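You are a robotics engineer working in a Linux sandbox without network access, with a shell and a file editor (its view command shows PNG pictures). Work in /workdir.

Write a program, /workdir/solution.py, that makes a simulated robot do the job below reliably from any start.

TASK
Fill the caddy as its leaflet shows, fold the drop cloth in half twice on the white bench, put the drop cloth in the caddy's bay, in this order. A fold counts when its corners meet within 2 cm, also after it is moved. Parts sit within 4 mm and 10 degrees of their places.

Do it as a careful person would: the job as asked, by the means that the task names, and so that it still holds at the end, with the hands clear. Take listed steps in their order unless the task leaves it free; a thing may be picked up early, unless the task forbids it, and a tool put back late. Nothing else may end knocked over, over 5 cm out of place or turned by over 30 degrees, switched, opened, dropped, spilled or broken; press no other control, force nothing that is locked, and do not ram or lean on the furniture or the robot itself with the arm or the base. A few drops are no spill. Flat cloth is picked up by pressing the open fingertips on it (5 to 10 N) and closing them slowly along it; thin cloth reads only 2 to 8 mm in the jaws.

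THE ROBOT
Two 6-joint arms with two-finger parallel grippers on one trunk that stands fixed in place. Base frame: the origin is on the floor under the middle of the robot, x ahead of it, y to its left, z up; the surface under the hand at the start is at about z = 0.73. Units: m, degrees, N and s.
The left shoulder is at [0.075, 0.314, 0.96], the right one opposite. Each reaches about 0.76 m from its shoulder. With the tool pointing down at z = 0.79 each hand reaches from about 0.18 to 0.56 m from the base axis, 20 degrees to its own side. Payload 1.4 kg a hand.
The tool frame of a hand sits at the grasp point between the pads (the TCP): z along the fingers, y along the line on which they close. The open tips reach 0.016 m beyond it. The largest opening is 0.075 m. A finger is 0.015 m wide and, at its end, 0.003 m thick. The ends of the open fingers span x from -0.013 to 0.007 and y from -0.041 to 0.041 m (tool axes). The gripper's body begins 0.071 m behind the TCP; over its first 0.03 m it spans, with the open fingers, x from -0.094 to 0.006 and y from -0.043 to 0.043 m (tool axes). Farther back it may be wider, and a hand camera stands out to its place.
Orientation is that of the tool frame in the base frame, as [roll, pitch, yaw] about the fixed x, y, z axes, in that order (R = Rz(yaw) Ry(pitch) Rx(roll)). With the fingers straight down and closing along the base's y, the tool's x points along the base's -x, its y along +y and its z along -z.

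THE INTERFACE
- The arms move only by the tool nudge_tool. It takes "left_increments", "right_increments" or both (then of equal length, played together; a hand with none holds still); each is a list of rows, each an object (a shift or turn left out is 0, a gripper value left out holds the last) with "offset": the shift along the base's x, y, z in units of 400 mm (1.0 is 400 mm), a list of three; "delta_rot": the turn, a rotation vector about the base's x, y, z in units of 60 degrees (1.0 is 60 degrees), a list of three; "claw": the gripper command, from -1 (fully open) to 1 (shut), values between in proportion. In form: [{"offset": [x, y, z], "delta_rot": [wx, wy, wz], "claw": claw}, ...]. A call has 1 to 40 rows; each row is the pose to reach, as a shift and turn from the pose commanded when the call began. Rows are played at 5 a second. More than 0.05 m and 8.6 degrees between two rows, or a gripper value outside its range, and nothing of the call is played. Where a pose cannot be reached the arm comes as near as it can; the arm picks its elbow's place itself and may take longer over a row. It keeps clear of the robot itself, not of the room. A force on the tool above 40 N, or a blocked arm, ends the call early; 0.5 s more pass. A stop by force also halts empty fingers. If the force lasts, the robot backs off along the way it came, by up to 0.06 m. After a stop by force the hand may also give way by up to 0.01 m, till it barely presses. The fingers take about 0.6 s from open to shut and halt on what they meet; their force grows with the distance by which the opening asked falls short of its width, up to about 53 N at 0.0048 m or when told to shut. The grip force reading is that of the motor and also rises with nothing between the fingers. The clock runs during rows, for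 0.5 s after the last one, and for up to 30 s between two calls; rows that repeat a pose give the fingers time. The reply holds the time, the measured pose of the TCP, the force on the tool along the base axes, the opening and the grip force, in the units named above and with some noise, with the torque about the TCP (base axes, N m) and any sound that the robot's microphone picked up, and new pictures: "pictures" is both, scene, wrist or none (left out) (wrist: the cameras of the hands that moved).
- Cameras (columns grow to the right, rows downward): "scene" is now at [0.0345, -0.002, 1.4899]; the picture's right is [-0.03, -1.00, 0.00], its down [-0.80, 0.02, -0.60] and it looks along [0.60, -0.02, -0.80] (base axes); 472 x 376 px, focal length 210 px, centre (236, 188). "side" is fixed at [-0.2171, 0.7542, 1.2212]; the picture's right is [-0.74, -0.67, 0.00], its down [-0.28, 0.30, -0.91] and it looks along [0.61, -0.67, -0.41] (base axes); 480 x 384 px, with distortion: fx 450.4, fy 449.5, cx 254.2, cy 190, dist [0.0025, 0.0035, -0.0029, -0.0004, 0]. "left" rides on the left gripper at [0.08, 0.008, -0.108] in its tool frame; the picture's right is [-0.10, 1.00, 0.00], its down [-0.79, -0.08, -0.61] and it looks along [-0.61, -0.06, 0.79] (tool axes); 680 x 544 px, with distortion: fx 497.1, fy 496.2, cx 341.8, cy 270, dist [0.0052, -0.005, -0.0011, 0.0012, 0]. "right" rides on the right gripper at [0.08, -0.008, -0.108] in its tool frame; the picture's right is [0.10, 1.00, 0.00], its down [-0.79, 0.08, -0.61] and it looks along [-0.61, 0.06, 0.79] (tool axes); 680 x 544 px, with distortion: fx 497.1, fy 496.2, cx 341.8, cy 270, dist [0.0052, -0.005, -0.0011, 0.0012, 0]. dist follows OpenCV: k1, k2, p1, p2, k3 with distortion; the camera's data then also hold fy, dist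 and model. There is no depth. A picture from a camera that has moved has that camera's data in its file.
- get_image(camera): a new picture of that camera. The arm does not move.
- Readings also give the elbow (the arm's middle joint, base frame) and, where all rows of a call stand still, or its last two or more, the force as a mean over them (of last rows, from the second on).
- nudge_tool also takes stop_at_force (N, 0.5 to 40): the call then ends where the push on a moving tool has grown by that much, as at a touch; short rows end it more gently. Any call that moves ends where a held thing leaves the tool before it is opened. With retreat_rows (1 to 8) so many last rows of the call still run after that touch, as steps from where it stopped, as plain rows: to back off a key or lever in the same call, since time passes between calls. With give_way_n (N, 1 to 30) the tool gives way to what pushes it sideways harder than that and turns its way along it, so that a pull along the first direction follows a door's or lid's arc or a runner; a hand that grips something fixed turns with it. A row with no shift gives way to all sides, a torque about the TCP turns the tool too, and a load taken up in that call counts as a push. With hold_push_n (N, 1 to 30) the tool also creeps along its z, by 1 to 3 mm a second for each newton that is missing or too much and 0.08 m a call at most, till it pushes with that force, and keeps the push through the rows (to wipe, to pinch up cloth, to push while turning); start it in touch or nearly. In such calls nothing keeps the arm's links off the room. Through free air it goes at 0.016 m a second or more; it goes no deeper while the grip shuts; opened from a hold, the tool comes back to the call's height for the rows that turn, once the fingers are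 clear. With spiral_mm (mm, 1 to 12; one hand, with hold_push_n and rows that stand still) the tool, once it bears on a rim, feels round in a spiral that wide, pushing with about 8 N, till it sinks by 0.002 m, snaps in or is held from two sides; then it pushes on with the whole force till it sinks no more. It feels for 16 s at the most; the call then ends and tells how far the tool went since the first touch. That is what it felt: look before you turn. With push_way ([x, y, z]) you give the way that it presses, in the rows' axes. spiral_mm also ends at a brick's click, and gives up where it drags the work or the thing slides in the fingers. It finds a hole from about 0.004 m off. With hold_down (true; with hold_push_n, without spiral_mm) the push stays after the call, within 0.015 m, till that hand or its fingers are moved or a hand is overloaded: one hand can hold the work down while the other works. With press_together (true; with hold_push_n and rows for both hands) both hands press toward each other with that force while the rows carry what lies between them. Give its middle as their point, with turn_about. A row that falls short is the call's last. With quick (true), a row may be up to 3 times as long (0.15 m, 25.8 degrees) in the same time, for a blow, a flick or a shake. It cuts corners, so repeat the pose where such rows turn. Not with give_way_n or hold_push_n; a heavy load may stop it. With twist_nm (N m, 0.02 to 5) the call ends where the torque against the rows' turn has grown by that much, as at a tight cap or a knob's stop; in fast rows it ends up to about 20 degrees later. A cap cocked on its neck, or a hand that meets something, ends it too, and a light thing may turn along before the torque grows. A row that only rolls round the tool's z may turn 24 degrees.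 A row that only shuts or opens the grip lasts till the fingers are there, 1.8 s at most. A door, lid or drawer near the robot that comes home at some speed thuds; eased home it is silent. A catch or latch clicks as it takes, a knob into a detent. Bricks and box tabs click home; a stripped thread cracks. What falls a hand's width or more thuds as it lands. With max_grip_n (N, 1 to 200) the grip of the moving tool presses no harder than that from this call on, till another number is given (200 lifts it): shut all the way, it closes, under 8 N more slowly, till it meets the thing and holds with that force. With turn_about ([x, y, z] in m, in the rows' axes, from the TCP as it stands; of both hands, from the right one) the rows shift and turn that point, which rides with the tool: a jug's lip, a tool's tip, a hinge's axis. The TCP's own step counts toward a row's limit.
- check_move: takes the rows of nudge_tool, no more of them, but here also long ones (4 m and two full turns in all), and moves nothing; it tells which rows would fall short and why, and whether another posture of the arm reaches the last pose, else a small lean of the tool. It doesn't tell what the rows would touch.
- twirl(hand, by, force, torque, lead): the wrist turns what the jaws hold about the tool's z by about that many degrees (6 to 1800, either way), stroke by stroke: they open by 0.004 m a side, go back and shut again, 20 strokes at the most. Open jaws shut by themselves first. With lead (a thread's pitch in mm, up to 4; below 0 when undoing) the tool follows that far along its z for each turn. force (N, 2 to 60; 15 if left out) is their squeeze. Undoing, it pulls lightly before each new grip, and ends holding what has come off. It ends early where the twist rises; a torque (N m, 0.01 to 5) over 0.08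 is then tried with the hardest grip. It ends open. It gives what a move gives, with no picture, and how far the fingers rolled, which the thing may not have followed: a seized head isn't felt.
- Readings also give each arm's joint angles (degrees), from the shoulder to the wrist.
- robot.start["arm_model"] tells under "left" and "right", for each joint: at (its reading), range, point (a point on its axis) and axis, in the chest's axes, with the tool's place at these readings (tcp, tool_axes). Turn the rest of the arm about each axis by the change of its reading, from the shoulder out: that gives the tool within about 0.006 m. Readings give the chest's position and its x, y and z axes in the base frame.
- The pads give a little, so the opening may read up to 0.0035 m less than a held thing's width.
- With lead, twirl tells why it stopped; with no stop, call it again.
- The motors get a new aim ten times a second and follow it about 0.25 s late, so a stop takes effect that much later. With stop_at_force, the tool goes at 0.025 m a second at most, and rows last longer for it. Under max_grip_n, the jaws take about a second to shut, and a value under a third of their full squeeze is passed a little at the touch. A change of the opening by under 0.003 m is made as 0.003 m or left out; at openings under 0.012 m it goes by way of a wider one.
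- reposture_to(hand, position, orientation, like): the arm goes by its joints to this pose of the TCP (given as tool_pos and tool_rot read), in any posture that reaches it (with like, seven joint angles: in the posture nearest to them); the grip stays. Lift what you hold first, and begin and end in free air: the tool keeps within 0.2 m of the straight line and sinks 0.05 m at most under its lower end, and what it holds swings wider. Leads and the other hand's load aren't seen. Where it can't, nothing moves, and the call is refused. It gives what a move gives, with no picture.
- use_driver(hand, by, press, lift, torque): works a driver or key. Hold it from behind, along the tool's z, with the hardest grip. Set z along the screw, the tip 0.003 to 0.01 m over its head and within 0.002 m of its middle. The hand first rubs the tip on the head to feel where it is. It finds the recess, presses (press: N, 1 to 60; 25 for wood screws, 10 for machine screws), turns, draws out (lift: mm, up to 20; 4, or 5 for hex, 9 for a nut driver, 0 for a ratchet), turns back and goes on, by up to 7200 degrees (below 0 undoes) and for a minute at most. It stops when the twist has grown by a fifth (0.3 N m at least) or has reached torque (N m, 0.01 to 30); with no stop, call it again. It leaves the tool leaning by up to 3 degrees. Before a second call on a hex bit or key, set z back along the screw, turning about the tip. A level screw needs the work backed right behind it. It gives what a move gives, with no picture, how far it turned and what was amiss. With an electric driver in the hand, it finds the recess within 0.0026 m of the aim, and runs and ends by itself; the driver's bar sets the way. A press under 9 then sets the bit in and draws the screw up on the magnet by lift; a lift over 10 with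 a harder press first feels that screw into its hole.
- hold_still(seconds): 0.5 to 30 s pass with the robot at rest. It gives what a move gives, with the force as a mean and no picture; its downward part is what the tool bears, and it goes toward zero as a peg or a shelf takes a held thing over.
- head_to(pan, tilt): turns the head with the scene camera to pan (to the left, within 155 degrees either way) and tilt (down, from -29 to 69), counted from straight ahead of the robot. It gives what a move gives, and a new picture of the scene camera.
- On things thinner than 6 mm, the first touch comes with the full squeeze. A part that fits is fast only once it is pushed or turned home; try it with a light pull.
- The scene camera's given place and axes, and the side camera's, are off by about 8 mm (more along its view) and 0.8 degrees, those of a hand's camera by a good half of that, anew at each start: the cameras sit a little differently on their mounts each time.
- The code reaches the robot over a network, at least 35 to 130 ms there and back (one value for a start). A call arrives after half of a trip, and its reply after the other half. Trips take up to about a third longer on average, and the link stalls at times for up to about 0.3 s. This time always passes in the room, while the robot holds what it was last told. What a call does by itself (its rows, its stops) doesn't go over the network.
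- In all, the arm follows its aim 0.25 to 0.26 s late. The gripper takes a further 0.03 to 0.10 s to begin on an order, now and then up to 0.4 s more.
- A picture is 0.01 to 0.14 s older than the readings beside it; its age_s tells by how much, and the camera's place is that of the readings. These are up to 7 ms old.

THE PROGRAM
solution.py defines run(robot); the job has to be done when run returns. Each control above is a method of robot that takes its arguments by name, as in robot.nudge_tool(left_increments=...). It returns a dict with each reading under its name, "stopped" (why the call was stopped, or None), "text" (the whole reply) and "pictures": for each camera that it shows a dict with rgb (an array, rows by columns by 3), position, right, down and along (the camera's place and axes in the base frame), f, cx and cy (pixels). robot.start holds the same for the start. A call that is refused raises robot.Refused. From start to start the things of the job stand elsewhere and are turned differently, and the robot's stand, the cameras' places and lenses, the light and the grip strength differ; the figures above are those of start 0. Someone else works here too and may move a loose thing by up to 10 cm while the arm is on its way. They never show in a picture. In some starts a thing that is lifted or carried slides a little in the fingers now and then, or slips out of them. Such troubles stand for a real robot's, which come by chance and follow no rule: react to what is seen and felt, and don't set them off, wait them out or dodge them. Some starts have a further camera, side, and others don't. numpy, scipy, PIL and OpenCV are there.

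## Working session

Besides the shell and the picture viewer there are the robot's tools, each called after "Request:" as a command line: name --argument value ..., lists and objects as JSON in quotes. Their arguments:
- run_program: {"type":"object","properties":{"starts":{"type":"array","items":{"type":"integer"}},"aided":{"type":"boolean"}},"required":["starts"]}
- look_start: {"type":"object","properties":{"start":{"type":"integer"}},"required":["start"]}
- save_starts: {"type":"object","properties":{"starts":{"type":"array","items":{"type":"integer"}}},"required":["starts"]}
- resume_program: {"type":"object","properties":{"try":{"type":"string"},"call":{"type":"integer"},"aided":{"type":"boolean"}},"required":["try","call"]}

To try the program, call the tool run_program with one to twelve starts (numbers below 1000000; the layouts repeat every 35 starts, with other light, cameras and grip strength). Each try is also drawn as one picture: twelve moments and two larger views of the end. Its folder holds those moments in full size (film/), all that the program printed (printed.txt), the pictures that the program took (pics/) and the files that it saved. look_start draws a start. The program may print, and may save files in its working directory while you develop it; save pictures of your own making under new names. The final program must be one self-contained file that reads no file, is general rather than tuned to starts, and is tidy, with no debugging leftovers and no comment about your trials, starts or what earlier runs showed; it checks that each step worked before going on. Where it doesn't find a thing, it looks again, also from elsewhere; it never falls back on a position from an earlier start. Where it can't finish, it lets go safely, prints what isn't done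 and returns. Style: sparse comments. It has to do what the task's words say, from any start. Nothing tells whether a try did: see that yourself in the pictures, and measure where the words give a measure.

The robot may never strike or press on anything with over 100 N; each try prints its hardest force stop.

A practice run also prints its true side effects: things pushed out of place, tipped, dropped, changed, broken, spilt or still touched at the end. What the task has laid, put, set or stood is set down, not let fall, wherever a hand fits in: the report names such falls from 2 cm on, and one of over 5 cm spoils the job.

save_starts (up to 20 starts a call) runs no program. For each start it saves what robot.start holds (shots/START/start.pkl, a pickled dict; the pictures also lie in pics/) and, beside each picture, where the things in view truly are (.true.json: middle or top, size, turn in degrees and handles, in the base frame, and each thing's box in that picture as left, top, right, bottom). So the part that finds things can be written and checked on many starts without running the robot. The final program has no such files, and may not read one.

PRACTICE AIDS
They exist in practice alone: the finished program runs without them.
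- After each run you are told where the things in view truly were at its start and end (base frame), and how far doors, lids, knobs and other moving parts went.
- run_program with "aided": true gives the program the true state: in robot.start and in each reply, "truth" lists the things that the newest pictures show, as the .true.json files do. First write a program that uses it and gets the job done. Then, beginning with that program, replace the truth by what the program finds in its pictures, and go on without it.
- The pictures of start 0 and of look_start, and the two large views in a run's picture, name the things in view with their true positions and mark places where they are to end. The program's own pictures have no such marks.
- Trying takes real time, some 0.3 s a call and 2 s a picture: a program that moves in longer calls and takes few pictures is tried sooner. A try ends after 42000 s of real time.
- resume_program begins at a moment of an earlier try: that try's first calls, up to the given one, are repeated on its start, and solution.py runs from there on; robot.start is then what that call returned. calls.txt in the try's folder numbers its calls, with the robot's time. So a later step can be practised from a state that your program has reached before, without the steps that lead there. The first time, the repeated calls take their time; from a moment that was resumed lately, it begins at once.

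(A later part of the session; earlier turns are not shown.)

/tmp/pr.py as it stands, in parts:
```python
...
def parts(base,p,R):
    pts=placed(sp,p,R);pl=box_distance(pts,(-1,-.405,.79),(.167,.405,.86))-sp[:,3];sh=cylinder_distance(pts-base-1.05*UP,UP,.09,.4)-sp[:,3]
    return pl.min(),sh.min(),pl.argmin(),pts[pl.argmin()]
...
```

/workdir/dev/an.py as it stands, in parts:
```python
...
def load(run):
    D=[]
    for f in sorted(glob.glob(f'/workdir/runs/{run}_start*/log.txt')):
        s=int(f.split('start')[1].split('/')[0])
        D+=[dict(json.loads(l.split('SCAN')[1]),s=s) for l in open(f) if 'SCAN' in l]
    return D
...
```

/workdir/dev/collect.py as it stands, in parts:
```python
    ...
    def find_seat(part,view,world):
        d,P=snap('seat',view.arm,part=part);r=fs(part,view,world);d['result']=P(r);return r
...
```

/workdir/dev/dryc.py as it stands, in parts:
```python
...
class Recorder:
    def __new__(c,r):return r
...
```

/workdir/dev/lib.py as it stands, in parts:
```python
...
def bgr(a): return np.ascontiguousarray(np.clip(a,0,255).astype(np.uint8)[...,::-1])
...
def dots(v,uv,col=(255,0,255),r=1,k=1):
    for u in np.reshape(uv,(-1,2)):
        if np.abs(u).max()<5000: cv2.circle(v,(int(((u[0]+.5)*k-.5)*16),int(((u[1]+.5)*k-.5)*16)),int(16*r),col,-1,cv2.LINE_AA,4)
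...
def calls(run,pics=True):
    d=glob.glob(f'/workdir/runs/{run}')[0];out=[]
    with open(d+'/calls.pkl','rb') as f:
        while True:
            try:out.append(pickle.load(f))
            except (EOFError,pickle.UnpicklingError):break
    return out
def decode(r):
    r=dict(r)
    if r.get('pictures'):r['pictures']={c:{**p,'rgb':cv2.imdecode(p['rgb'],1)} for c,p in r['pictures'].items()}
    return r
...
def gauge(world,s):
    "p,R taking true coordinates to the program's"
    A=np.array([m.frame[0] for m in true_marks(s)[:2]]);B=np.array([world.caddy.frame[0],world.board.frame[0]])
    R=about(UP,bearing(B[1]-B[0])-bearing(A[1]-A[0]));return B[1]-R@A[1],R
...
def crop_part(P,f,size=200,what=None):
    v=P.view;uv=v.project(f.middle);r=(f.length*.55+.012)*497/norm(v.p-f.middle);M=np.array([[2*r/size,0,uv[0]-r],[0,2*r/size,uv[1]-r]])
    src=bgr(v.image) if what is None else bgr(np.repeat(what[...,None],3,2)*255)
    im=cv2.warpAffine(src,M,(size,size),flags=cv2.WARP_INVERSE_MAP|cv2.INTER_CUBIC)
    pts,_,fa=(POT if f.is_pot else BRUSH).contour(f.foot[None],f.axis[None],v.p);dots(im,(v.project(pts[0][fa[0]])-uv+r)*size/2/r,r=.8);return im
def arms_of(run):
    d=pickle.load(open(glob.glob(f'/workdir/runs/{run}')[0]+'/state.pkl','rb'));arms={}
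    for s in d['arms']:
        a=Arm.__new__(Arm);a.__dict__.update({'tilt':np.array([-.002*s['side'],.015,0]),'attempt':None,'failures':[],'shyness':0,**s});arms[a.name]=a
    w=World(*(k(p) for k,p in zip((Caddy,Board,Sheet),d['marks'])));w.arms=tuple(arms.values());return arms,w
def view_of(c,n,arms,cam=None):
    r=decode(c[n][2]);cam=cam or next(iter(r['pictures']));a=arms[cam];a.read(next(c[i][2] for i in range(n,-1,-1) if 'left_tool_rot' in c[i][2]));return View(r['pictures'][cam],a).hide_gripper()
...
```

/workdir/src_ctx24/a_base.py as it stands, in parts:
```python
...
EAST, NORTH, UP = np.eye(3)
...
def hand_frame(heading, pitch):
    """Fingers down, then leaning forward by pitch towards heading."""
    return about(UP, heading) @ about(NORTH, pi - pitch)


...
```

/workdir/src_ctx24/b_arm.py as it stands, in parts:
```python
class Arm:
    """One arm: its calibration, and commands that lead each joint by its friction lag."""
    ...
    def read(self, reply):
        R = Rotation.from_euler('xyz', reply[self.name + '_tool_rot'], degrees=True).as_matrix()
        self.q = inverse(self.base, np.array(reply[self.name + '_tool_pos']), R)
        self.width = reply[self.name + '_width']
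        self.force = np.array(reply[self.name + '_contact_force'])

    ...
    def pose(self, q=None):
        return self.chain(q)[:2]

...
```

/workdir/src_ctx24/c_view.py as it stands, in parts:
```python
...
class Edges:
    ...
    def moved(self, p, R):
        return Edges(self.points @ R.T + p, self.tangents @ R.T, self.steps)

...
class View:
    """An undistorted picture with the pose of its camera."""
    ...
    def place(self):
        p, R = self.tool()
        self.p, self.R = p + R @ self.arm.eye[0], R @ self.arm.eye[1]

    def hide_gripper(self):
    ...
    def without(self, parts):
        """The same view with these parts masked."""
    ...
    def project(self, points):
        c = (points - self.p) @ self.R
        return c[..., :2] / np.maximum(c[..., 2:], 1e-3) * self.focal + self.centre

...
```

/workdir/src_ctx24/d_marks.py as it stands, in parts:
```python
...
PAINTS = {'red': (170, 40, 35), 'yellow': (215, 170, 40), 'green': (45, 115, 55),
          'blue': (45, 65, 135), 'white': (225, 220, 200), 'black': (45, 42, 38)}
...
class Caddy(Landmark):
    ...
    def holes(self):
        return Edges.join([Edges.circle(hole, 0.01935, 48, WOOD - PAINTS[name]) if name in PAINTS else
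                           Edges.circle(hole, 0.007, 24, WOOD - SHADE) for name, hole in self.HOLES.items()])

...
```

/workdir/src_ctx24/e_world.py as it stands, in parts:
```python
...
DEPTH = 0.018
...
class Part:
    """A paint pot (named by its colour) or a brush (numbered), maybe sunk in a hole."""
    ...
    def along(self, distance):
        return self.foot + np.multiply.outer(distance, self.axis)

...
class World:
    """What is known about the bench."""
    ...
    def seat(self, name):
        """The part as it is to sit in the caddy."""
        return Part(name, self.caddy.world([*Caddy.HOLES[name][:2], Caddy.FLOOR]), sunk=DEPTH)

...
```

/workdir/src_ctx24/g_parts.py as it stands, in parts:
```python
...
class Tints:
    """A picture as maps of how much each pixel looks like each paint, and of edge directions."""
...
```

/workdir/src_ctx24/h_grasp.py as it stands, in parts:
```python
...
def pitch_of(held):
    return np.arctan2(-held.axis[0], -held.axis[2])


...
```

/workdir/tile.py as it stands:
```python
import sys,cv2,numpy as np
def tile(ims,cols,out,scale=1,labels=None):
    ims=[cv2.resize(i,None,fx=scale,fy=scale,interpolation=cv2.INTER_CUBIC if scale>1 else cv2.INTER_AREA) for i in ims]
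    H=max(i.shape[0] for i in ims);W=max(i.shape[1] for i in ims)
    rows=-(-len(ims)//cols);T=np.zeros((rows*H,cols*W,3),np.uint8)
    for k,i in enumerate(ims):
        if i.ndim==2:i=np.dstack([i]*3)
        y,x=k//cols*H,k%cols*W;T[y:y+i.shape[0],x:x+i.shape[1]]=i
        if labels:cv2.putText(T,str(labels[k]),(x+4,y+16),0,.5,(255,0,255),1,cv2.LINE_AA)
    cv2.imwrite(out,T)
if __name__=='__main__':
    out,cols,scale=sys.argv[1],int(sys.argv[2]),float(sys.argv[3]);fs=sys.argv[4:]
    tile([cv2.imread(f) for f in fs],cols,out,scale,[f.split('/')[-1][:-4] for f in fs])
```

```bash
cd /workdir && cat > dev/bh.py <<'EOF'
# bh.py run start... : runs find_held on the collected cases, and compares with the truth
import sys
exec(open('/workdir/dev/lib.py').read())
def cases(run,S,kind):
    C=calls(f'{run}_start{S}');out=pickle.load(open(f'/workdir/v/col_{run}_{S}.pkl','rb'))
    for d in out:
        if d['kind']!=kind: continue
        a=Arm.__new__(Arm);a.__dict__.update(d['arm'])
        w=World(*(k(p.copy()) for k,p in zip((Caddy,Board,Sheet),d['marks'])),(a,));w.parts={p[0]:Part(*p) for p in d['parts']};w.done=set(d['done'])
        r=decode(C[d['n']][2]);v=View(r['pictures'][a.name],a).hide_gripper()
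        yield d,a,w,v
def true_mid(d,name,near,S,w):
    p,R=gauge(w,S)
    c=[R@np.array(t[0])+p for k,t in d['truth'].items() if t[0] is not None and (k.startswith(str(name)+' paint') if isinstance(name,str) else 'brush' in k and 'rack' not in k)]
    return min(c,key=lambda x:norm(x-near))
if __name__=='__main__':
    run=sys.argv[1]
    for S in map(int,sys.argv[2:]):
        for d,a,w,v in cases(run,S,'held'):
            held=Part(*d['held']);res=Part(*d['result']);p,R=a.pose();t=(true_mid(d,held.name,held.moved(p,R).middle,S,w)-p)@R
            print(S,d['n'],a.name[0],held.name,'guess-t',(1000*(held.middle-t)).round().astype(int),'res-t',(1000*(res.middle-t)).round().astype(int),'pitch %.0f %.0f'%(np.degrees(pitch_of(held)),np.degrees(pitch_of(res))),'%.2f'%d['score'])
EOF
OMP_NUM_THREADS=1 python dev/bh.py 035 18 | tr -s ' '; cat /tmp/c1.txt /tmp/c2.txt
```

```text
18 21 r red guess-t [ 1 1 -2] res-t [ 1 1 -3] pitch 50 49 0.50
18 22 r red guess-t [ 1 -5 -1] res-t [ 0 -5 -1] pitch 49 50 0.51
18 23 r red guess-t [ 3 -4 0] res-t [ 3 -4 0] pitch 50 50 0.44
18 24 r red guess-t [ 1 -4 0] res-t [ 1 -4 0] pitch 50 50 0.47
18 25 r red guess-t [ 1 -3 0] res-t [ 1 -3 0] pitch 50 50 0.50
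18 35 l yellow guess-t [ 3 -1 -3] res-t [ 2 -2 -2] pitch 52 53 0.41
18 36 l yellow guess-t [ 0 -1 2] res-t [ 0 -1 2] pitch 53 53 0.35
18 50 r yellow guess-t [ 2 -2 -1] res-t [ 1 -2 -1] pitch 30 32 0.32
18 51 r yellow guess-t [ 1 -5 2] res-t [ 1 -5 2] pitch 32 31 0.29
18 52 r yellow guess-t [ 0 -2 3] res-t [-3 -2 11] pitch 31 39 0.32
18 53 r yellow guess-t [-2 -5 8] res-t [-2 -5 11] pitch 39 42 0.25
18 54 r yellow guess-t [-3 -5 11] res-t [-2 -5 9] pitch 42 40 0.28
18 55 r yellow guess-t [-2 -4 11] res-t [-1 -4 9] pitch 40 39 0.30
18 56 r yellow guess-t [-1 -4 9] res-t [-2 -4 12] pitch 39 40 0.29
18 57 r yellow guess-t [-2 -4 12] res-t [-4 -4 18] pitch 40 45 0.23
18 58 r yellow guess-t [-6 -4 18] res-t [-4 -4 12] pitch 45 41 0.30
18 59 r yellow guess-t [-2 -3 11] res-t [-2 -3 10] pitch 41 40 0.29
18 60 r yellow guess-t [-3 -4 11] res-t [-4 -4 13] pitch 40 39 0.28
18 61 r yellow guess-t [-3 -3 12] res-t [-4 -3 16] pitch 39 43 0.28
18 61 r yellow guess-t [-4 -3 16] res-t [-4 -3 16] pitch 43 42 0.27
18 62 r yellow guess-t [-4 -5 14] res-t [-2 -5 8] pitch 42 39 0.29
18 63 r yellow guess-t [-2 -3 12] res-t [-3 -3 14] pitch 39 39 0.27
18 64 r yellow guess-t [-4 -4 12] res-t [-5 -4 16] pitch 39 45 0.24
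18 65 r yellow guess-t [-4 -6 13] res-t [-2 -5 7] pitch 45 39 0.29
18 66 r yellow guess-t [-2 -3 12] res-t [-4 -3 18] pitch 39 44 0.27
18 67 r yellow guess-t [-5 -6 15] res-t [-4 -6 9] pitch 44 39 0.30
18 68 r yellow guess-t [-2 -3 11] res-t [-3 -3 14] pitch 39 39 0.26
18 69 r yellow guess-t [-5 -3 14] res-t [-6 -3 18] pitch 39 44 0.24
18 70 r yellow guess-t [-5 -3 17] res-t [-3 -3 11] pitch 44 39 0.27
18 70 r yellow guess-t [-3 -3 12] res-t [-5 -3 20] pitch 39 46 0.22
18 71 r yellow guess-t [-5 -5 17] res-t [-4 -5 12] pitch 46 43 0.27
18 72 r yellow guess-t [-3 -2 16] res-t [-3 -2 14] pitch 43 42 0.29
18 73 r yellow guess-t [-3 -3 14] res-t [-2 -3 13] pitch 42 41 0.27
18 74 r yellow guess-t [-3 -4 12] res-t [-5 -4 19] pitch 41 46 0.25
18 75 r yellow guess-t [-6 -4 19] res-t [-5 -4 14] pitch 46 43 0.28
18 76 r yellow guess-t [-3 -5 14] res-t [-3 -5 13] pitch 43 42 0.28
18 81 r yellow guess-t [-5 -5 13] res-t [-3 -5 8] pitch 42 39 0.33
18 82 r yellow guess-t [-1 -2 10] res-t [-2 -2 12] pitch 39 39 0.30
18 83 r yellow guess-t [-3 -4 11] res-t [-5 -4 16] pitch 39 42 0.25
18 84 r yellow guess-t [-5 -6 14] res-t [-5 -6 15] pitch 42 43 0.27
18 85 r yellow guess-t [-3 -4 15] res-t [-1 -4 10] pitch 43 39 0.32
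18 86 r yellow guess-t [-2 -4 11] res-t [ 0 -4 4] pitch 39 34 0.28
18 87 r yellow guess-t [ 0 -2 5] res-t [ 1 -2 2] pitch 34 32 0.29
18 88 r yellow guess-t [-1 -3 2] res-t [-4 -3 11] pitch 32 39 0.32
18 89 r yellow guess-t [-1 -5 7] res-t [-2 -4 9] pitch 39 39 0.29
18 90 r yellow guess-t [-2 -4 11] res-t [-4 -4 19] pitch 39 49 0.25
18 90 r yellow guess-t [-4 -5 20] res-t [-4 -5 19] pitch 49 48 0.26
18 91 r yellow guess-t [-6 -4 18] res-t [-7 -4 18] pitch 48 44 0.26
18 92 r yellow guess-t [-5 -5 17] res-t [-6 -5 18] pitch 44 44 0.27
18 93 r yellow guess-t [-5 -4 18] res-t [-5 -4 19] pitch 44 44 0.29
18 94 r yellow guess-t [-6 -4 19] res-t [-5 -4 19] pitch 44 44 0.28
18 95 r yellow guess-t [-6 -4 19] res-t [-2 -4 10] pitch 44 39 0.33
18 96 r yellow guess-t [-3 -2 12] res-t [-2 -2 10] pitch 39 37 0.22
18 97 r yellow guess-t [-2 -3 8] res-t [-4 -3 15] pitch 37 40 0.29
18 98 r yellow guess-t [-4 -3 15] res-t [-4 -3 14] pitch 40 40 0.26
18 99 r yellow guess-t [-4 -4 15] res-t [-4 -4 15] pitch 40 40 0.26
18 99 r yellow guess-t [-4 -4 14] res-t [-4 -4 14] pitch 40 40 0.26
18 100 r yellow guess-t [-4 -3 14] res-t [-4 -3 14] pitch 40 40 0.27
18 Trouble('the yellow pot was not found')
18 120 132
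14 EndOfLog('260 wanted nudge_tool')
14 96 260
0 Trouble('not in the caddy: the white pot')
0 51 148
16 EndOfLog('243 wanted nudge_tool')
16 88 243
```

```bash
cd /workdir && cat > /tmp/h1.py <<'EOF'
__name__='x'
exec(open('/workdir/dev/bh.py').read())
ims=[];first=None
for d,a,w,v in cases('035',18,'held'):
    if d['n']==51: first=Part(*d['result'])
    if d['n'] in (51,52,57):
        P=Tints(v,w);p,R=a.pose()
        for f in (first,Part(*d['result'])):
            ims.append(crop_part(P,f.moved(p,R),330))
cv2.imwrite('/tmp/s.png',np.vstack([np.hstack(ims[0::2]),np.hstack(ims[1::2])]))
EOF
OMP_NUM_THREADS=1 python /tmp/h1.py
```

```text
(no output)
```

View /tmp/s.png

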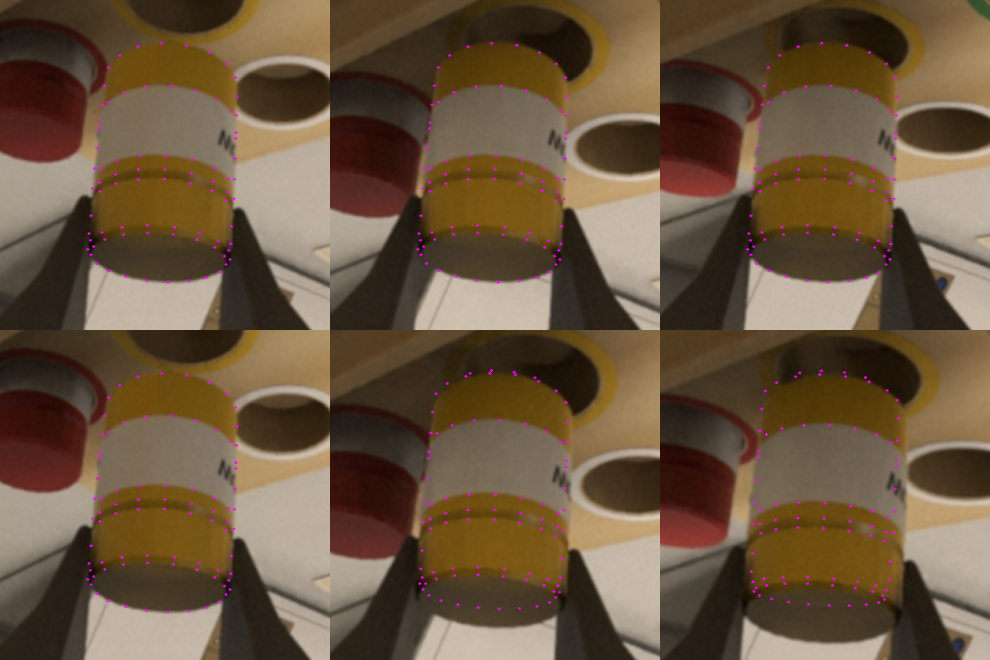

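```bash
cd /workdir && for d in runs/035_start* runs/032_start* runs/031_start*; do [ -f $d/log.txt ] && awk -v d=$d '/held scores/{s=$0; getline; if ($0 ~ /held/) print d, s, $0}' $d/log.txt; done | tr -s ' ' | tr -d '[],' | awk '{m=sqrt($(NF-3)^2+$(NF-1)^2); if (m>2.5) print}' | grep -v "035_start18\|035_start16" | cut -c6- | head -70
```

```text
035_start10 held scores 0.03 0.26 0.14 held 20.1 0.3 24.7 52.3 moved 1.9 0.3 2.  0.26
035_start10 held scores 0.2 0.2 0.01 held 30.2 -0. 41.  39.4 moved -2. -0. 1.7 0.20
035_start10 held scores 0.32 0.35 0.06 held 25.1 0. 49.1 23.8 moved  1. 0. -3.1 0.35
035_start11 held scores 0.18 0.27 0.21 held -24.4 0. 37.6 -33.8 moved -12.2 0. -2.8 0.27
035_start11 held scores 0.26 0.32 0.07 held 32.6 -0.7 36.  38.7 moved  3.8 -0.6 -2.  0.32
035_start11 held scores 0.15 0.2 0.06 held 29.4 -0.4 36.1 30.6 moved -3.2 0.3 0.1 0.20
035_start14 held scores 0.08 0.16 0.1 held 24.4 0.3 37.1 39.2 moved  1.9 0.3 -3.2 0.16
035_start14 held scores 0.08 0.21 0.16 held 21.4 1. 39.  26.3 moved -3. 0.6 1.9 0.21
035_start17 held scores 0.29 0.29 0.18 held 18.9 0.1 40.1 25.5 moved  2.1 0.1 -2.3 0.29
035_start17 held scores 0.29 0.4 0.21 held 20. 0.1 40.5 38.5 moved -0.4 -0.1 3.4 0.40
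035_start17 held scores 0.07 0.28 0.18 held 20.3 0.1 43.9 25.6 moved 1.6 0.1 3.2 0.28
035_start17 held scores -0.03 0.38 0.19 held 20.9 0.1 27.7 50.4 moved 1. 0.3 5.3 0.38
035_start17 held scores 0.2 0.23 0.2 held  8. 0.3 53.9 7.4 moved -3.4 0.3 12.6 0.23
035_start17 held scores 0.37 0.38 0.16 held 34.7 0.2 45.5 37.7 moved  1.6 0.2 -2.5 0.37
035_start17 held scores 0.16 0.33 0.13 held 19.2 0.1 50.6 19.8 moved  1. 0.1 -3.5 0.33
035_start4 held scores 0.03 0.04 0.01 held 16.7 0. 28.6 42.7 moved  4.5 0. -8.3 0.04
035_start4 held scores 0.13 0.2 0.14 held  9.1 -0. 28.4 43.3 moved -0.9 -0. 2.4 0.20
035_start4 held scores 0.2 0.25 0.13 held -22. 0. 30.5 -54.6 moved -8.8 0. 5.7 0.25
035_start4 held scores 0.15 0.24 0.19 held -11.8 0. 24.  -43.6 moved 10.2 -0. -6.5 0.24
035_start4 held scores 0.29 0.35 0.09 held 28.5 0.1 49.9 25.4 moved  1.4 0.1 -2.5 0.35
035_start4 held scores 0.21 0.23 0.07 held 32.1 -0.9 48.  28.4 moved  3.5 -0.5 -1.3 0.23
035_start4 held scores 0.18 0.23 0.05 held 29.5 -0.8 49.2 26.1 moved -2.6 0.2 1.2 0.23
035_start4 held scores 0.24 0.32 0.11 held 27.6 0.3 50.4 25.6 moved  1.1 0.3 -2.6 0.32
035_start6 held scores 0.05 0.43 0.26 held 18.2 -0.1 44.2 23.2 moved  2.5 -0.2 7.8 0.43
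035_start6 held scores 0.03 0.45 0.15 held 33.7 -0.1 36.4 50.4 moved  3. -0.1 4.  0.45
035_start6 held scores 0.31 0.38 0.16 held 32.1 0. 51.2 27.4 moved -3.4 -0.6 2.2 0.38
035_start6 held scores 0.21 0.24 0.02 held 35.6 0.3 34.  43.2 moved  8.9 0.4 -6.2 0.24
035_start6 held scores 0.15 0.22 0.05 held 26.5 0.1 40.3 34.6 moved -9.1 -0.3 6.3 0.22
035_start9 held scores 0.29 0.33 0.19 held 23.9 -0.4 44.7 40.8 moved -1.5 -0.4 7.2 0.33
```

```bash
cd /workdir && cat > /tmp/h2.py <<'EOF'
__name__='x'
exec(open('/workdir/dev/bh.py').read())
run='035'
for S in map(int,sys.argv[1:]):
    last=None;line=''
    for d,a,w,v in cases(run,S,'held'):
        held=Part(*d['held']);res=Part(*d['result']);p,R=a.pose();t=(true_mid(d,held.name,held.moved(p,R).middle,S,w)-p)@R
        if last is None or last[0]!=(held.name,a.name) or d['n']-last[1]>7: print(line);line=f"{S} {d['n']} {a.name[0]} {held.name}: "
        last=((held.name,a.name),d['n'])
        e=(1000*(res.middle-t)).round().astype(int)
        line+=' %d,%d/%.0f'%(e[0],e[2],np.degrees(pitch_of(res)))
    print(line)
EOF
OMP_NUM_THREADS=1 python /tmp/h2.py 14 16 0; cat /tmp/c1.txt /tmp/c2.txt
```

```text
14 21 r red:  -4,-3/40 1,2/40 0,2/40 -1,2/40 1,1/40
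14 35 l yellow:  -2,0/26 -1,1/26
14 47 r yellow:  0,0/27 0,2/27 0,2/27 0,2/27
14 60 l green:  3,-2/54 0,1/54
14 73 r green:  0,0/26 -1,1/26 1,1/26 0,1/26 -1,1/26 0,1/26
14 90 l blue:  -1,-1/25 0,0/25
14 104 r blue:  0,0/26 1,3/26 1,2/26 0,3/26 1,2/26 1,2/26
14 119 l white:  -1,-3/25 -2,1/25
14 131 r white:  -2,1/39 1,3/26 3,2/26 1,2/26 0,2/26 0,2/27 1,2/27 1,2/27
14 151 l black:  -3,-2/35 -1,1/35
14 163 r black:  -1,0/26 0,3/26 1,2/26 1,2/26 1,2/26 1,2/26
14 179 l 0:  -14,-33/30 130,-88/30
14 191 r 0:  126,-55/25 387,-216/25 388,-206/25

16 21 l red:  -5,-2/30 -1,0/30
16 34 r red:  0,7/40 -2,7/40 -1,7/40 0,7/40 -1,6/40 0,5/40 -1,6/40 -1,6/40 -1,6/40
16 55 l yellow:  -1,2/25 0,0/25
16 69 r yellow:  0,6/40 1,4/40 1,5/40 1,5/40
16 83 l green:  -3,1/25 0,0/25
16 95 r green:  1,6/40 1,5/40 1,5/40
16 108 l blue:  -4,-2/40 1,0/40
16 120 r blue:  2,6/45 5,1/45 3,3/45 1,4/45 1,5/45
16 134 l white:  -2,0/25 0,0/25
16 146 r white:  1,6/45 1,4/45 2,5/45 2,3/45
16 160 r black:  -1,2/45 1,4/45 2,3/45 1,4/45
16 173 l 0:  -30,-23/40 -206,148/40
16 187 r 0:  312,-217/34 -133,36/34 -123,66/34 -123,68/34 -122,67/34

0 22 l red:  3,-2/47 -2,0/47
0 35 r red:  2,-1/31 1,1/31 3,1/31
0 48 l yellow:  0,-2/26 -2,-1/25
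0 60 r yellow:  1,0/26 1,1/26 0,1/26 1,1/26
0 73 l green:  -3,-3/55 -2,1/55
0 85 r green:  2,0/26 0,1/26 1,1/26
0 97 l blue:  0,-1/26 -2,-2/26
0 110 r blue:  1,-1/31 -2,3/31 1,0/31 0,1/31 2,0/31
0 127 l black:  1,-1/25 -2,-1/25
0 140 r black:  2,-1/26 1,0/26 1,1/26
18 Trouble('the yellow pot was not found')
18 120 132
14 EndOfLog('260 wanted nudge_tool')
14 96 260
0 Trouble('not in the caddy: the white pot')
0 51 148
16 EndOfLog('243 wanted nudge_tool')
16 88 243
```

```bash
cd /workdir && grep -n "HOLES" -A6 src/d_marks.py | head -60; sed '/^FILLED/,$d' runs/035_start14/log.txt | awk '/MOVE 0 right/{f=1} f' | grep -v "held scores" | cut -c1-170 | head -90
```

```text
59:    HOLES = {colour: (-0.075 + 0.052 * (i % 3), -0.107 - 0.052 * (i // 3), 0.024) for i, colour in enumerate(PAINTS)}
60:    HOLES.update({i: (0.083, -0.095 - 0.038 * i, 0.024) for i in range(3)})
61-
62-    def holes(self):
63-        return Edges.join([Edges.circle(hole, 0.01935, 48, WOOD - PAINTS[name]) if name in PAINTS else
64:                           Edges.circle(hole, 0.007, 24, WOOD - SHADE) for name, hole in self.HOLES.items()])
65-
66-    def rims(self, eye):
67-        """The upper edges of the block and of the bay's walls."""
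68-        loops = [[(x, y, z) for x, y in ((-w, b), (-w, a), (w, a), (w, b), (-w, b))] for w, a, b, z in
69-                 ((0.104, -0.188, -0.078, self.TOP), (0.105, -0.078, 0.188, self.RIM), (0.1, -0.073, 0.183, self.RIM))]
70-        loops[0] = loops[0][:5 if eye[1] < -0.078 else 4]
--
75:                 Edges.circle(hole, 0.007, 8, WOOD - SHADE) for name, hole in self.HOLES.items()]
76-        block = box_outline(eye, (-0.104, -0.188, 0), (0.104, -0.078, self.TOP), WHITE - 0.85 * WOOD)
77-        bay = box_outline(eye, (-0.105, -0.078, 0), (0.105, 0.188, self.RIM), WHITE - 0.85 * WOOD)
78-        return Edges.join(parts + block[:2] + block[3:] + bay[1:])
79-
80-
81-class Board(Landmark):
MOVE 0 right pitch 25 worth 0.028 [ 0.4121 -0.4285  0.736 ] t 489
188 hover right p [0.3477 0.1348 0.8376] pitch 25.4 F [-4.9 -6.9  0.5] w 0.0364 g 0.0 stop None
   notice 0 [0.369  0.1621 0.7801] [0. 0. 1.] 0.47 0.12
   grasp miss [ 1.3 -0.5  1.8] True
190 gripped right p [0.3677 0.1613 0.7911] pitch 25.1 F [-5.3 -9.   0.6] w 0.0121 g 32.7 stop None
191 lifted right p [0.3661 0.1581 0.8006] pitch 23.7 F [ 0.8  0.4 -3.7] w 0.0121 g 32.7 stop None
   held [23.4 -0.2 53.8] 24.8 moved [-0.9 -0.2 -1. ] 0.33
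192 over right p [ 0.411  -0.4346  0.8455] pitch 24.3 F [ 5.1 -2.1  0.3] w 0.0121 g 32.1 stop None
   held [23.4 -0.4 53.8] 25.0 moved [ 0.  -0.2 -0. ] 0.28
   seat [ 4.1 -0.9 -1.4]
   held [23.6 -0.5 53.7] 25.0 moved [ 0.2 -0.1 -0.2] 0.35
   aim h 5.9 wrist [-0.2  0.4] tilt 0.2 lag [[-0.11, 1.25], [-0.17, 0.82], [0.53, 0.48]]
TRY 0 0 1 r 0.36 aimed [-0.2  0.4] at [-1.   0.1 -6.7] IN lag2 0.13
   push 8.0 [-0.2 -0.8  8. ]
   push 0.7 [-0.1 -1.2  0.7]
   opening moved [ 0.  -0.4  0.1]
199 left right p [ 0.3869 -0.4482  0.8417] pitch 25.6 F [ 0.7  2.4 -2.3] w 0.0362 g 0.1 stop None
SEATED 0 [ 0.3  0.8 -0.2] [-0.0189  0.002   0.9998] 0.45 t 520
MOVE 1 left pitch 30 worth 0.024 [0.3675 0.1625 0.73  ] t 520
200 hover left p [0.5142 0.2637 0.8357] pitch 29.9 F [-0.1 -0.3  1.5] w 0.0360 g 0.0 stop None
   notice 1 [0.5526 0.2634 0.7916] [ 0.01 -0.    1.  ] 0.43 0.43
   grasp miss [1.3 0.5 0.2] True
203 gripped left p [0.5509 0.2637 0.7909] pitch 30.0 F [-2.1 -0.2  2.9] w 0.0121 g 36.3 stop None
204 lifted left p [0.5479 0.2632 0.8233] pitch 29.1 F [ 0.4 -1.  -4. ] w 0.0121 g 35.8 stop None
   held [23.5  0.  41.9] 29.9 moved [ 0.9  0.  -0.8] 0.25
205 above left p [0.3662 0.164  0.8086] pitch 29.9 F [ 3.8 -1.2 -2.1] w 0.0121 g 36.2 stop None
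   held [23.3  0.  41.7] 29.5 moved [-0.1  0.  -0.2] 0.28
   down [-0.7 -0.7  0.5] short -0.01 [ 0.2 -0.3]
   down [-0.6 -0.5  0.3] short 0.84 [ 0.2 -0.3]
   opening moved [ 0.1 -0.1  0.1]
211 left left p [0.3342 0.1733 0.8235] pitch 29.9 F [ 5.4 -0.1 -1.9] w 0.0360 g 0.0 stop None
   notice 1 [0.3679 0.1611 0.7794] [ 0.02 -0.01  1.  ] 0.49 0.12
MOVE 1 right pitch 35 worth 0.030 [ 0.3778 -0.4267  0.736 ] t 545
213 hover right p [0.3435 0.1279 0.8172] pitch 35.0 F [0.9 1.1 1.5] w 0.0362 g 0.0 stop None
   notice 1 [0.369  0.1616 0.7805] [ 0.01 -0.    1.  ] 0.46 0.13
   grasp miss [ 1.3 -0.9  1.6] True
215 gripped right p [0.369  0.1621 0.7822] pitch 35.3 F [-3.9 -4.   1.3] w 0.0119 g 34.0 stop None
216 lifted right p [0.3702 0.1618 0.8   ] pitch 35.2 F [ 0.9  0.4 -3.1] w 0.0119 g 34.2 stop None
   held [28.7 -0.  40.7] 34.4 moved [-1.  -0.  -0.4] 0.25
217 over right p [ 0.3747 -0.4256  0.8283] pitch 33.2 F [0.3 0.7 1.5] w 0.0119 g 34.5 stop None
   held [29.  -0.1 40.5] 34.4 moved [ 0.3 -0.1 -0.3] 0.25
   seat [-1.   0.2 -1.3]
   held [28.8 -0.  40.6] 34.2 moved [-0.2  0.1  0.1] 0.21
   aim h 8.2 wrist [ 1.9 -0.5] tilt 0.0 lag [[-0.6, 1.25], [-0.03, 0.81], [0.2, 0.63]]
   held [28.7 -0.  40.6] 34.2 moved [-0.1  0.   0. ] 0.23
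   aim h 8.1 wrist [ 0.5 -0.5] tilt 0.1 lag [[-0.6, 1.25], [-0.05, 0.79], [0.2, 0.63]]
TRY 1 0 2 r 0.32 aimed [ 0.5 -0.5] at [-0.5  0.6 -4.1] IN lag2 0.40
   push 9.9 [ 0.2 -0.3  9.9]
   push 0.4 [ 0.1 -0.3  0.4]
   opening moved [ 0.1 -0.3  0. ]
225 left right p [ 0.3411 -0.4278  0.8293] pitch 35.3 F [ 3.9 -1.2 -0.8] w 0.0359 g 0.1 stop None
SEATED 1 [-0.6 -0.4 -0.2] [0.003  0.0076 1.    ] 0.48 t 579
MOVE 2 left pitch 30 worth 0.024 [0.3675 0.1625 0.73  ] t 579
226 hover left p [0.521  0.2147 0.8459] pitch 30.9 F [ 1.  -0.2  3. ] w 0.0360 g 0.1 stop None
   notice 2 [0.5534 0.2097 0.7911] [-0.  0.  1.] 0.37 0.37
   grasp miss [-2.3 -1.2 -0.5] True
228 gripped left p [0.5552 0.211  0.7998] pitch 30.7 F [-3.7  0.1  1.5] w 0.0119 g 34.2 stop None
229 lifted left p [0.5541 0.2108 0.8331] pitch 29.7 F [-1.   0.3 -3.4] w 0.0119 g 33.9 stop None
   held [30.2  0.3 48. ] 30.9 moved [-0.6  0.3 -0.9] 0.30
230 above left p [0.3671 0.1624 0.8185] pitch 30.9 F [ 4.  -1.3 -0.4] w 0.0119 g 33.7 stop None
   held [30.2  0.3 48. ] 30.9 moved [-0. -0.  0.] 0.34
   down [-0.1 -0.1  0.4] short 0.25 [ 0. -0.]
   down [ 0.  -0.   0.2] short 0.87 [ 0. -0.]
   opening moved [-0.2 -0.6  0.1]
236 left left p [0.3374 0.1742 0.8328] pitch 31.9 F [ 4.8 -1.4 -0.6] w 0.0359 g 0.1 stop None
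   notice 2 [0.3677 0.1616 0.7796] [ 0.01 -0.01  1.  ] 0.51 0.11
MOVE 2 right pitch 35 worth 0.030 [ 0.338  -0.4235  0.736 ] t 617
238 hover right p [0.3485 0.1244 0.8205] pitch 35.0 F [-0.3 -0.1  2. ] w 0.0359 g 0.0 stop None
   notice 2 [0.3702 0.1611 0.7805] [-0.   -0.01  1.  ] 0.45 0.11
   grasp miss [0.9 0.3 1. ] True
241 gripped right p [0.3701 0.1593 0.7808] pitch 35.1 F [ 0.1 -0.4  4.8] w 0.0121 g 36.0 stop None
242 lifted right p [0.3691 0.1577 0.7969] pitch 34.5 F [-0.2 -0.2 -1.5] w 0.0121 g 36.3 stop None
   held [26.4  0.2 40.7] 34.1 moved [-0.7  0.2 -0.5] 0.27
243 over right p [ 0.3354 -0.4235  0.8281] pitch 33.7 F [-0.2  0.4  2.7] w 0.0121 g 35.7 stop None
   held [26.4 -0.  40.5] 33.8 moved [ 0.1 -0.3 -0.3] 0.27
   seat [-3.9 -3.   2.8]
   held [26.6 -0.  40.3] 33.8 moved [ 0.2 -0.  -0.2] 0.26
   aim h 8.1 wrist [-0.3  0. ] tilt 0.7 lag [[-0.52, 1.21], [0.02, 0.71], [0.24, 0.76]]
TRY 2 0 1 r 0.28 aimed [-0.3  0. ] at [-0.7  3.5 -4.4] IN lag2 0.23
   push 13.6 [-1.1  1.7 13.6]
   push 10.4 [ 8.8  3.3 10.4]
   push 8.4 [14.   3.   8.3]
   opening moved [-0.1 -0.5  0.1]
251 left right p [ 0.3107 -0.4317  0.839 ] pitch 38.0 F [ 3.4 -0.9 -0.5] w 0.0238 g 0.0 stop None
SEATED 2 [-9.1 -1.8 10.4] [0.0159 0.0035 0.9999] 0.13 t 656
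SEATED 2 [14.9 12.   6.4] [ 0.0146 -0.0162  0.9998] 0.12 t 660
SEATED 2 [ 4.  13.1 20.8] [ 0.003  -0.0047  1.    ] 0.12 t 663
SEATED 2 [12.1 12.7  2.6] [-0.0097 -0.003   0.9999] 0.05 t 667
   notice 2 [ 0.398  -0.4251  0.8024] [-0.02  0.01  1.  ] 0.12 0.07
   notice 2 None
```

```bash
cd /workdir && cat > /tmp/h3.py <<'EOF'
__name__='x'
exec(open('/workdir/dev/bh.py').read())
ims=[]
for d,a,w,v in cases('035',14,'seat'):
    if d['n'] in (243,244,245):
        res=Part(*d['result']);part=Part(*d['part']);im=bgr(v.image*1.3)
        print(d['n'],res.foot,w.seat(2).foot)
        old=w.caddy.holes().moved(*w.caddy.frame);dots(im,v.project(old.points),(255,0,0),1)
        dots(im,v.project(old.points+res.foot-w.seat(2).foot),(255,0,255),1)
        m=v.without([part,*(w.parts[o] for o in w.done)]);im[m.hidden>0]=im[m.hidden>0]*.6+[40,0,0]
        ims.append(im)
cv2.imwrite('/tmp/s.png',np.vstack(ims[:2]))
EOF
OMP_NUM_THREADS=1 python /tmp/h3.py
```

```text
Traceback (most recent call last):
  File "/tmp/h3.py", line 12, in <module>
    cv2.imwrite('/tmp/s.png',np.vstack(ims[:2]))
                             ~~~~~~~~~^^^^^^^^^
ValueError: need at least one array to concatenate
```

View /tmp/s.png

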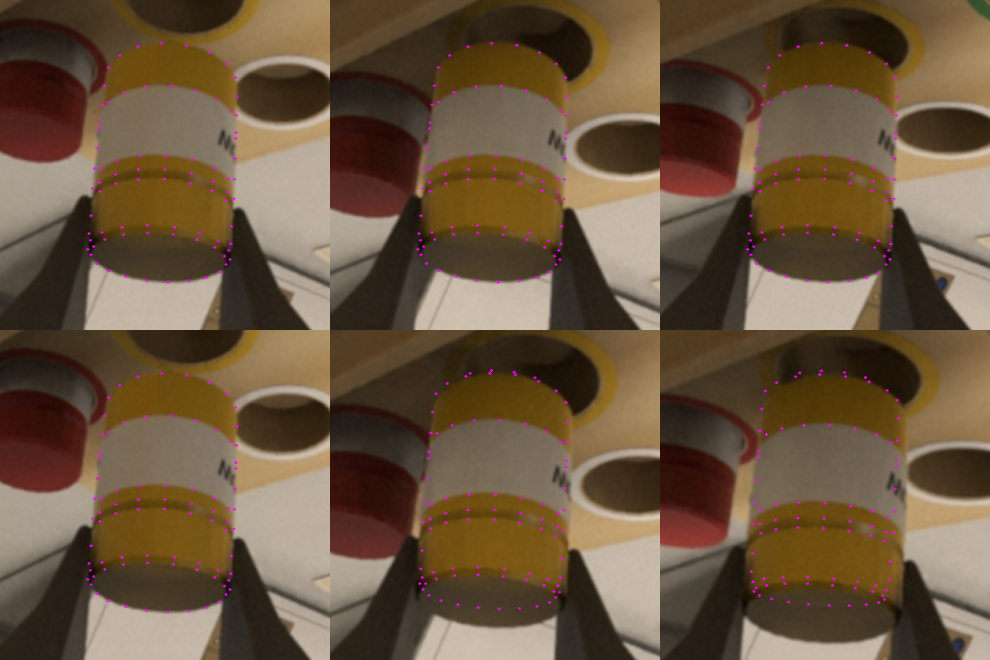

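```bash
cd /workdir && cat > /tmp/h3.py <<'EOF'
exec(open('/workdir/dev/lib.py').read())
C=calls('035_start14');arms,w=arms_of('035_start14')
w.caddy.place[:2]+=np.array([0.338,-0.4235])-w.seat(2).foot[:2]
w.done=set(PAINTS)|{0,1};w.parts={n:w.seat(n) for n in w.done}
print(w.caddy.place)
ims=[]
for n in (243,244,245):
    v=view_of(C,n,arms,'right');held=Part(2,[.0264,0,.0405],hand_frame(0,radians(33.8)).T@UP);part=held.moved(*arms['right'].pose())
    old=w.caddy.holes().moved(*w.caddy.frame);before=w.seat(2).foot
    m=v.without([part,*(w.parts[o] for o in w.done)])
    res=find_seat(part,v,w);print(n,res and 1000*(res.foot-before),w.caddy.place)
    im=bgr(v.image*1.3);im[m.hidden>0]=im[m.hidden>0]*.6+[40,0,0]
    dots(im,v.project(old.points),(255,0,0),1)
    if res: dots(im,v.project(old.points+res.foot-before),(255,0,255),1)
    ims.append(im[:330])
cv2.imwrite('/tmp/s.png',np.vstack(ims))
EOF
OMP_NUM_THREADS=1 python /tmp/h3.py
```

```text
[ 0.5153 -0.3549  4.6297]
243 [ 0.5746  0.1546 -1.8029] [ 0.5152 -0.3532  4.6387]
244 [-0.5613 -0.4309 -1.9759] [ 0.5149 -0.3541  4.6358]
245 [ 0.2425  0.8574 -1.9222] [ 0.5149 -0.3526  4.6394]
```

View /tmp/s.png

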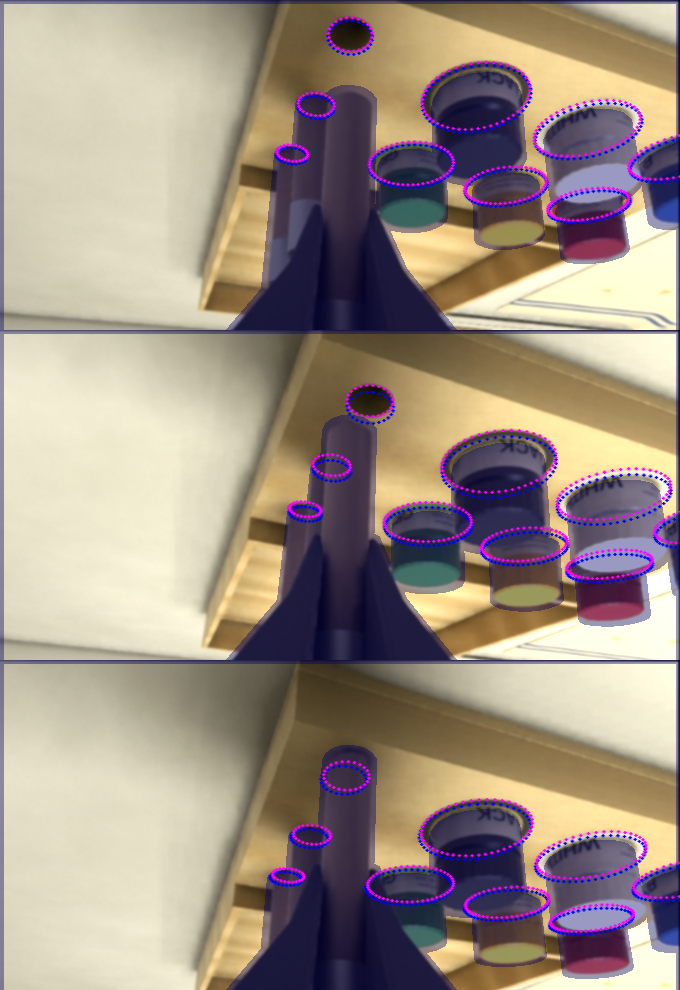

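```bash
cd /workdir && cat > /tmp/h4.py <<'EOF'
exec(open('/workdir/dev/lib.py').read())
C=calls('035_start14');arms,w=arms_of('035_start14')
w.caddy.place[:2]+=np.array([0.338,-0.4235])-w.seat(2).foot[:2];w.caddy.place[2]=4.637
w.done=set(PAINTS)|{0,1};P0=w.caddy.place.copy();rng=np.random.default_rng(0)
for n in (243,244):
    v=view_of(C,n,arms,'right');held=Part(2,[.0264,0,.0405],hand_frame(0,radians(33.8)).T@UP);part=held.moved(*arms['right'].pose())
    for k in range(14):
        w.caddy.place=P0.copy();ref=w.seat(2).foot;dy=radians(rng.uniform(-3,3));w.caddy.place[2]+=dy;d=rng.uniform(-.004,.004,2);w.caddy.place[:2]+=(ref-w.seat(2).foot)[:2]+d
        w.parts={n:w.seat(n) for n in w.done}
        res=find_seat(part,v,w);print(n,(1000*d).round(1),'%.1f'%np.degrees(dy),'->',res and (1000*(res.foot-ref)).round(1),'%.1f'%np.degrees(w.caddy.place[2]-P0[2]), res and (v.project(res.along(DEPTH))-v.project(ref+DEPTH*UP)).round())
EOF
OMP_NUM_THREADS=1 python /tmp/h4.py; sed -n 1,58p src/d_marks.py
```

```text
243 [-1.8 -3.7] 0.8 -> [-3.9 -1.7  2.1] -0.3 [-2. -4.]
243 [2.5 3.3] -2.9 -> [ 0.2  1.4 -1.8] 0.1 [ 4. -3.]
243 [1.8 0.3] 0.6 -> [ 0.   1.4 -1.7] 0.1 [ 4. -3.]
243 [ 2.5 -4. ] 2.6 -> [ 0.3  1.5 -2. ] 0.1 [ 4. -3.]
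243 [-3.7  1.8] 2.1 -> [ 0.3  1.5 -2. ] 0.0 [ 4. -3.]
243 [2.9 0.3] -1.9 -> [-3.3 -0.2  1.3] -0.8 [ 3. -4.]
243 [-0.6 -3.8] -1.2 -> [-3.6 -1.5  1.8] -0.4 [-2. -5.]
243 [1.4 1.2] -2.3 -> [-3.3 -0.1  1.2] -0.9 [ 3. -4.]
243 [-0.9  4. ] 0.7 -> [ 0.2  1.4 -1.9] 0.0 [ 4. -3.]
243 [1.5 1.2] 2.9 -> [ 0.2  1.4 -1.8] 0.1 [ 4. -3.]
243 [-0.9 -2.9] 1.1 -> [ 0.2  1.4 -1.9] 0.1 [ 4. -3.]
243 [ 0.2 -1.5] 1.3 -> [ 0.1  1.5 -1.8] 0.1 [ 4. -3.]
243 [3.1 3.5] -0.1 -> [ 0.1  1.4 -1.7] 0.1 [ 4. -3.]
243 [ 0.6 -1.4] -0.9 -> [-3.8 -1.5  2.1] -0.4 [-2. -4.]
244 [-1.3 -0.9] 0.6 -> [-0.4  1.  -2. ] -0.1 [ 4. -6.]
244 [-2.2  1. ] 2.3 -> [-0.3  1.  -2.1] -0.1 [ 4. -6.]
244 [2.7 2.3] -2.5 -> None -2.5 None
244 [ 3.  -3.5] -1.6 -> None -1.6 None
244 [-2.8 -0.4] -1.0 -> [-3.6 -0.3  0.5] -0.9 [ 3. -6.]
244 [-2.2 -3.6] 1.8 -> [-0.3  1.  -2.2] -0.1 [ 4. -6.]
244 [-2.4 -3.3] -0.6 -> None -0.6 None
244 [-1.6  1.4] 0.5 -> [-0.5  1.  -2. ] -0.1 [ 4. -6.]
244 [ 3.5 -1.1] -1.8 -> None -1.8 None
244 [1.  3.4] -2.4 -> None -2.4 None
244 [ 3.6 -0. ] -0.4 -> [-0.5  1.  -2. ] -0.1 [ 4. -6.]
244 [1. 4.] -0.4 -> [-0.6  1.  -1.9] -0.1 [ 4. -6.]
244 [-0.3  2.1] 2.7 -> [-0.3  1.  -2.1] -0.1 [ 4. -6.]
244 [0.2 2.3] -0.0 -> [-0.5  1.  -1.9] -0.1 [ 4. -6.]


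# --------------------------------------------------- caddy, board and cloth

PAINTS = {'red': (170, 40, 35), 'yellow': (215, 170, 40), 'green': (45, 115, 55),
          'blue': (45, 65, 135), 'white': (225, 220, 200), 'black': (45, 42, 38)}
WHITE, WOOD, BROWN, SHADE, CREAM, STRIPE = np.array(
    [(195, 190, 175), (205, 170, 100), (135, 97, 55), (70, 52, 28), (225, 210, 165), (85, 115, 145)], float)
TEAL, GREY, OCHRE = (129, 184, 160), (120, 112, 94), (198, 178, 99)
CLOTH_EDGE = (-20, 0, 20)


def box_outline(eye, low, high, step, spacing=0.012):
    """Level edges of the outline of a box, as seen from eye."""
    corners = np.array([[low[0], low[1]], [high[0], low[1]], [high[0], high[1]], [low[0], high[1]]])
    parts = []
    for a, b in zip(corners, np.roll(corners, -1, 0)):
        z = low[2] if (eye[:2] - a) @ [b[1] - a[1], a[0] - b[0]] > 0 else high[2]
        parts.append(Edges.line([*a, z], [*b, z], int(norm(b - a) / spacing), step))
    return parts


def stripe_outline(eye, low, high, step, spacing):
    """The sides of a stripe along y, and its ends with more weight."""
    ends = [Edges([(low[0] + high[0]) / 2, y, high[2]], way * EAST, step) for y, way in ((low[1], 1), (high[1], -1))]
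    return box_outline(eye, low, high, step, spacing) + ends * 3


class Landmark:
    """Something of known shape that lies flat on the bench at x, y and yaw."""

    def __init__(self, place):
        self.place = np.array(place, float)
        self.prior = self.place.copy()

    @property
    def frame(self):
        return at_height(self.place, BENCH), about(UP, self.place[2])

    def world(self, local):
        p, R = self.frame
        return np.asarray(local) @ R.T + p

    def local(self, points):
        p, R = self.frame
        return (points - p) @ R

    def edges(self, view):
        return self.shape(self.local(view.p)).moved(*self.frame)

    def shifted(self, change):
        mark = copy(self)
        mark.place = mark.prior = self.place + change
        return mark


class Caddy(Landmark):
    TOP, RIM, FLOOR = 0.024, 0.036, 0.006
```

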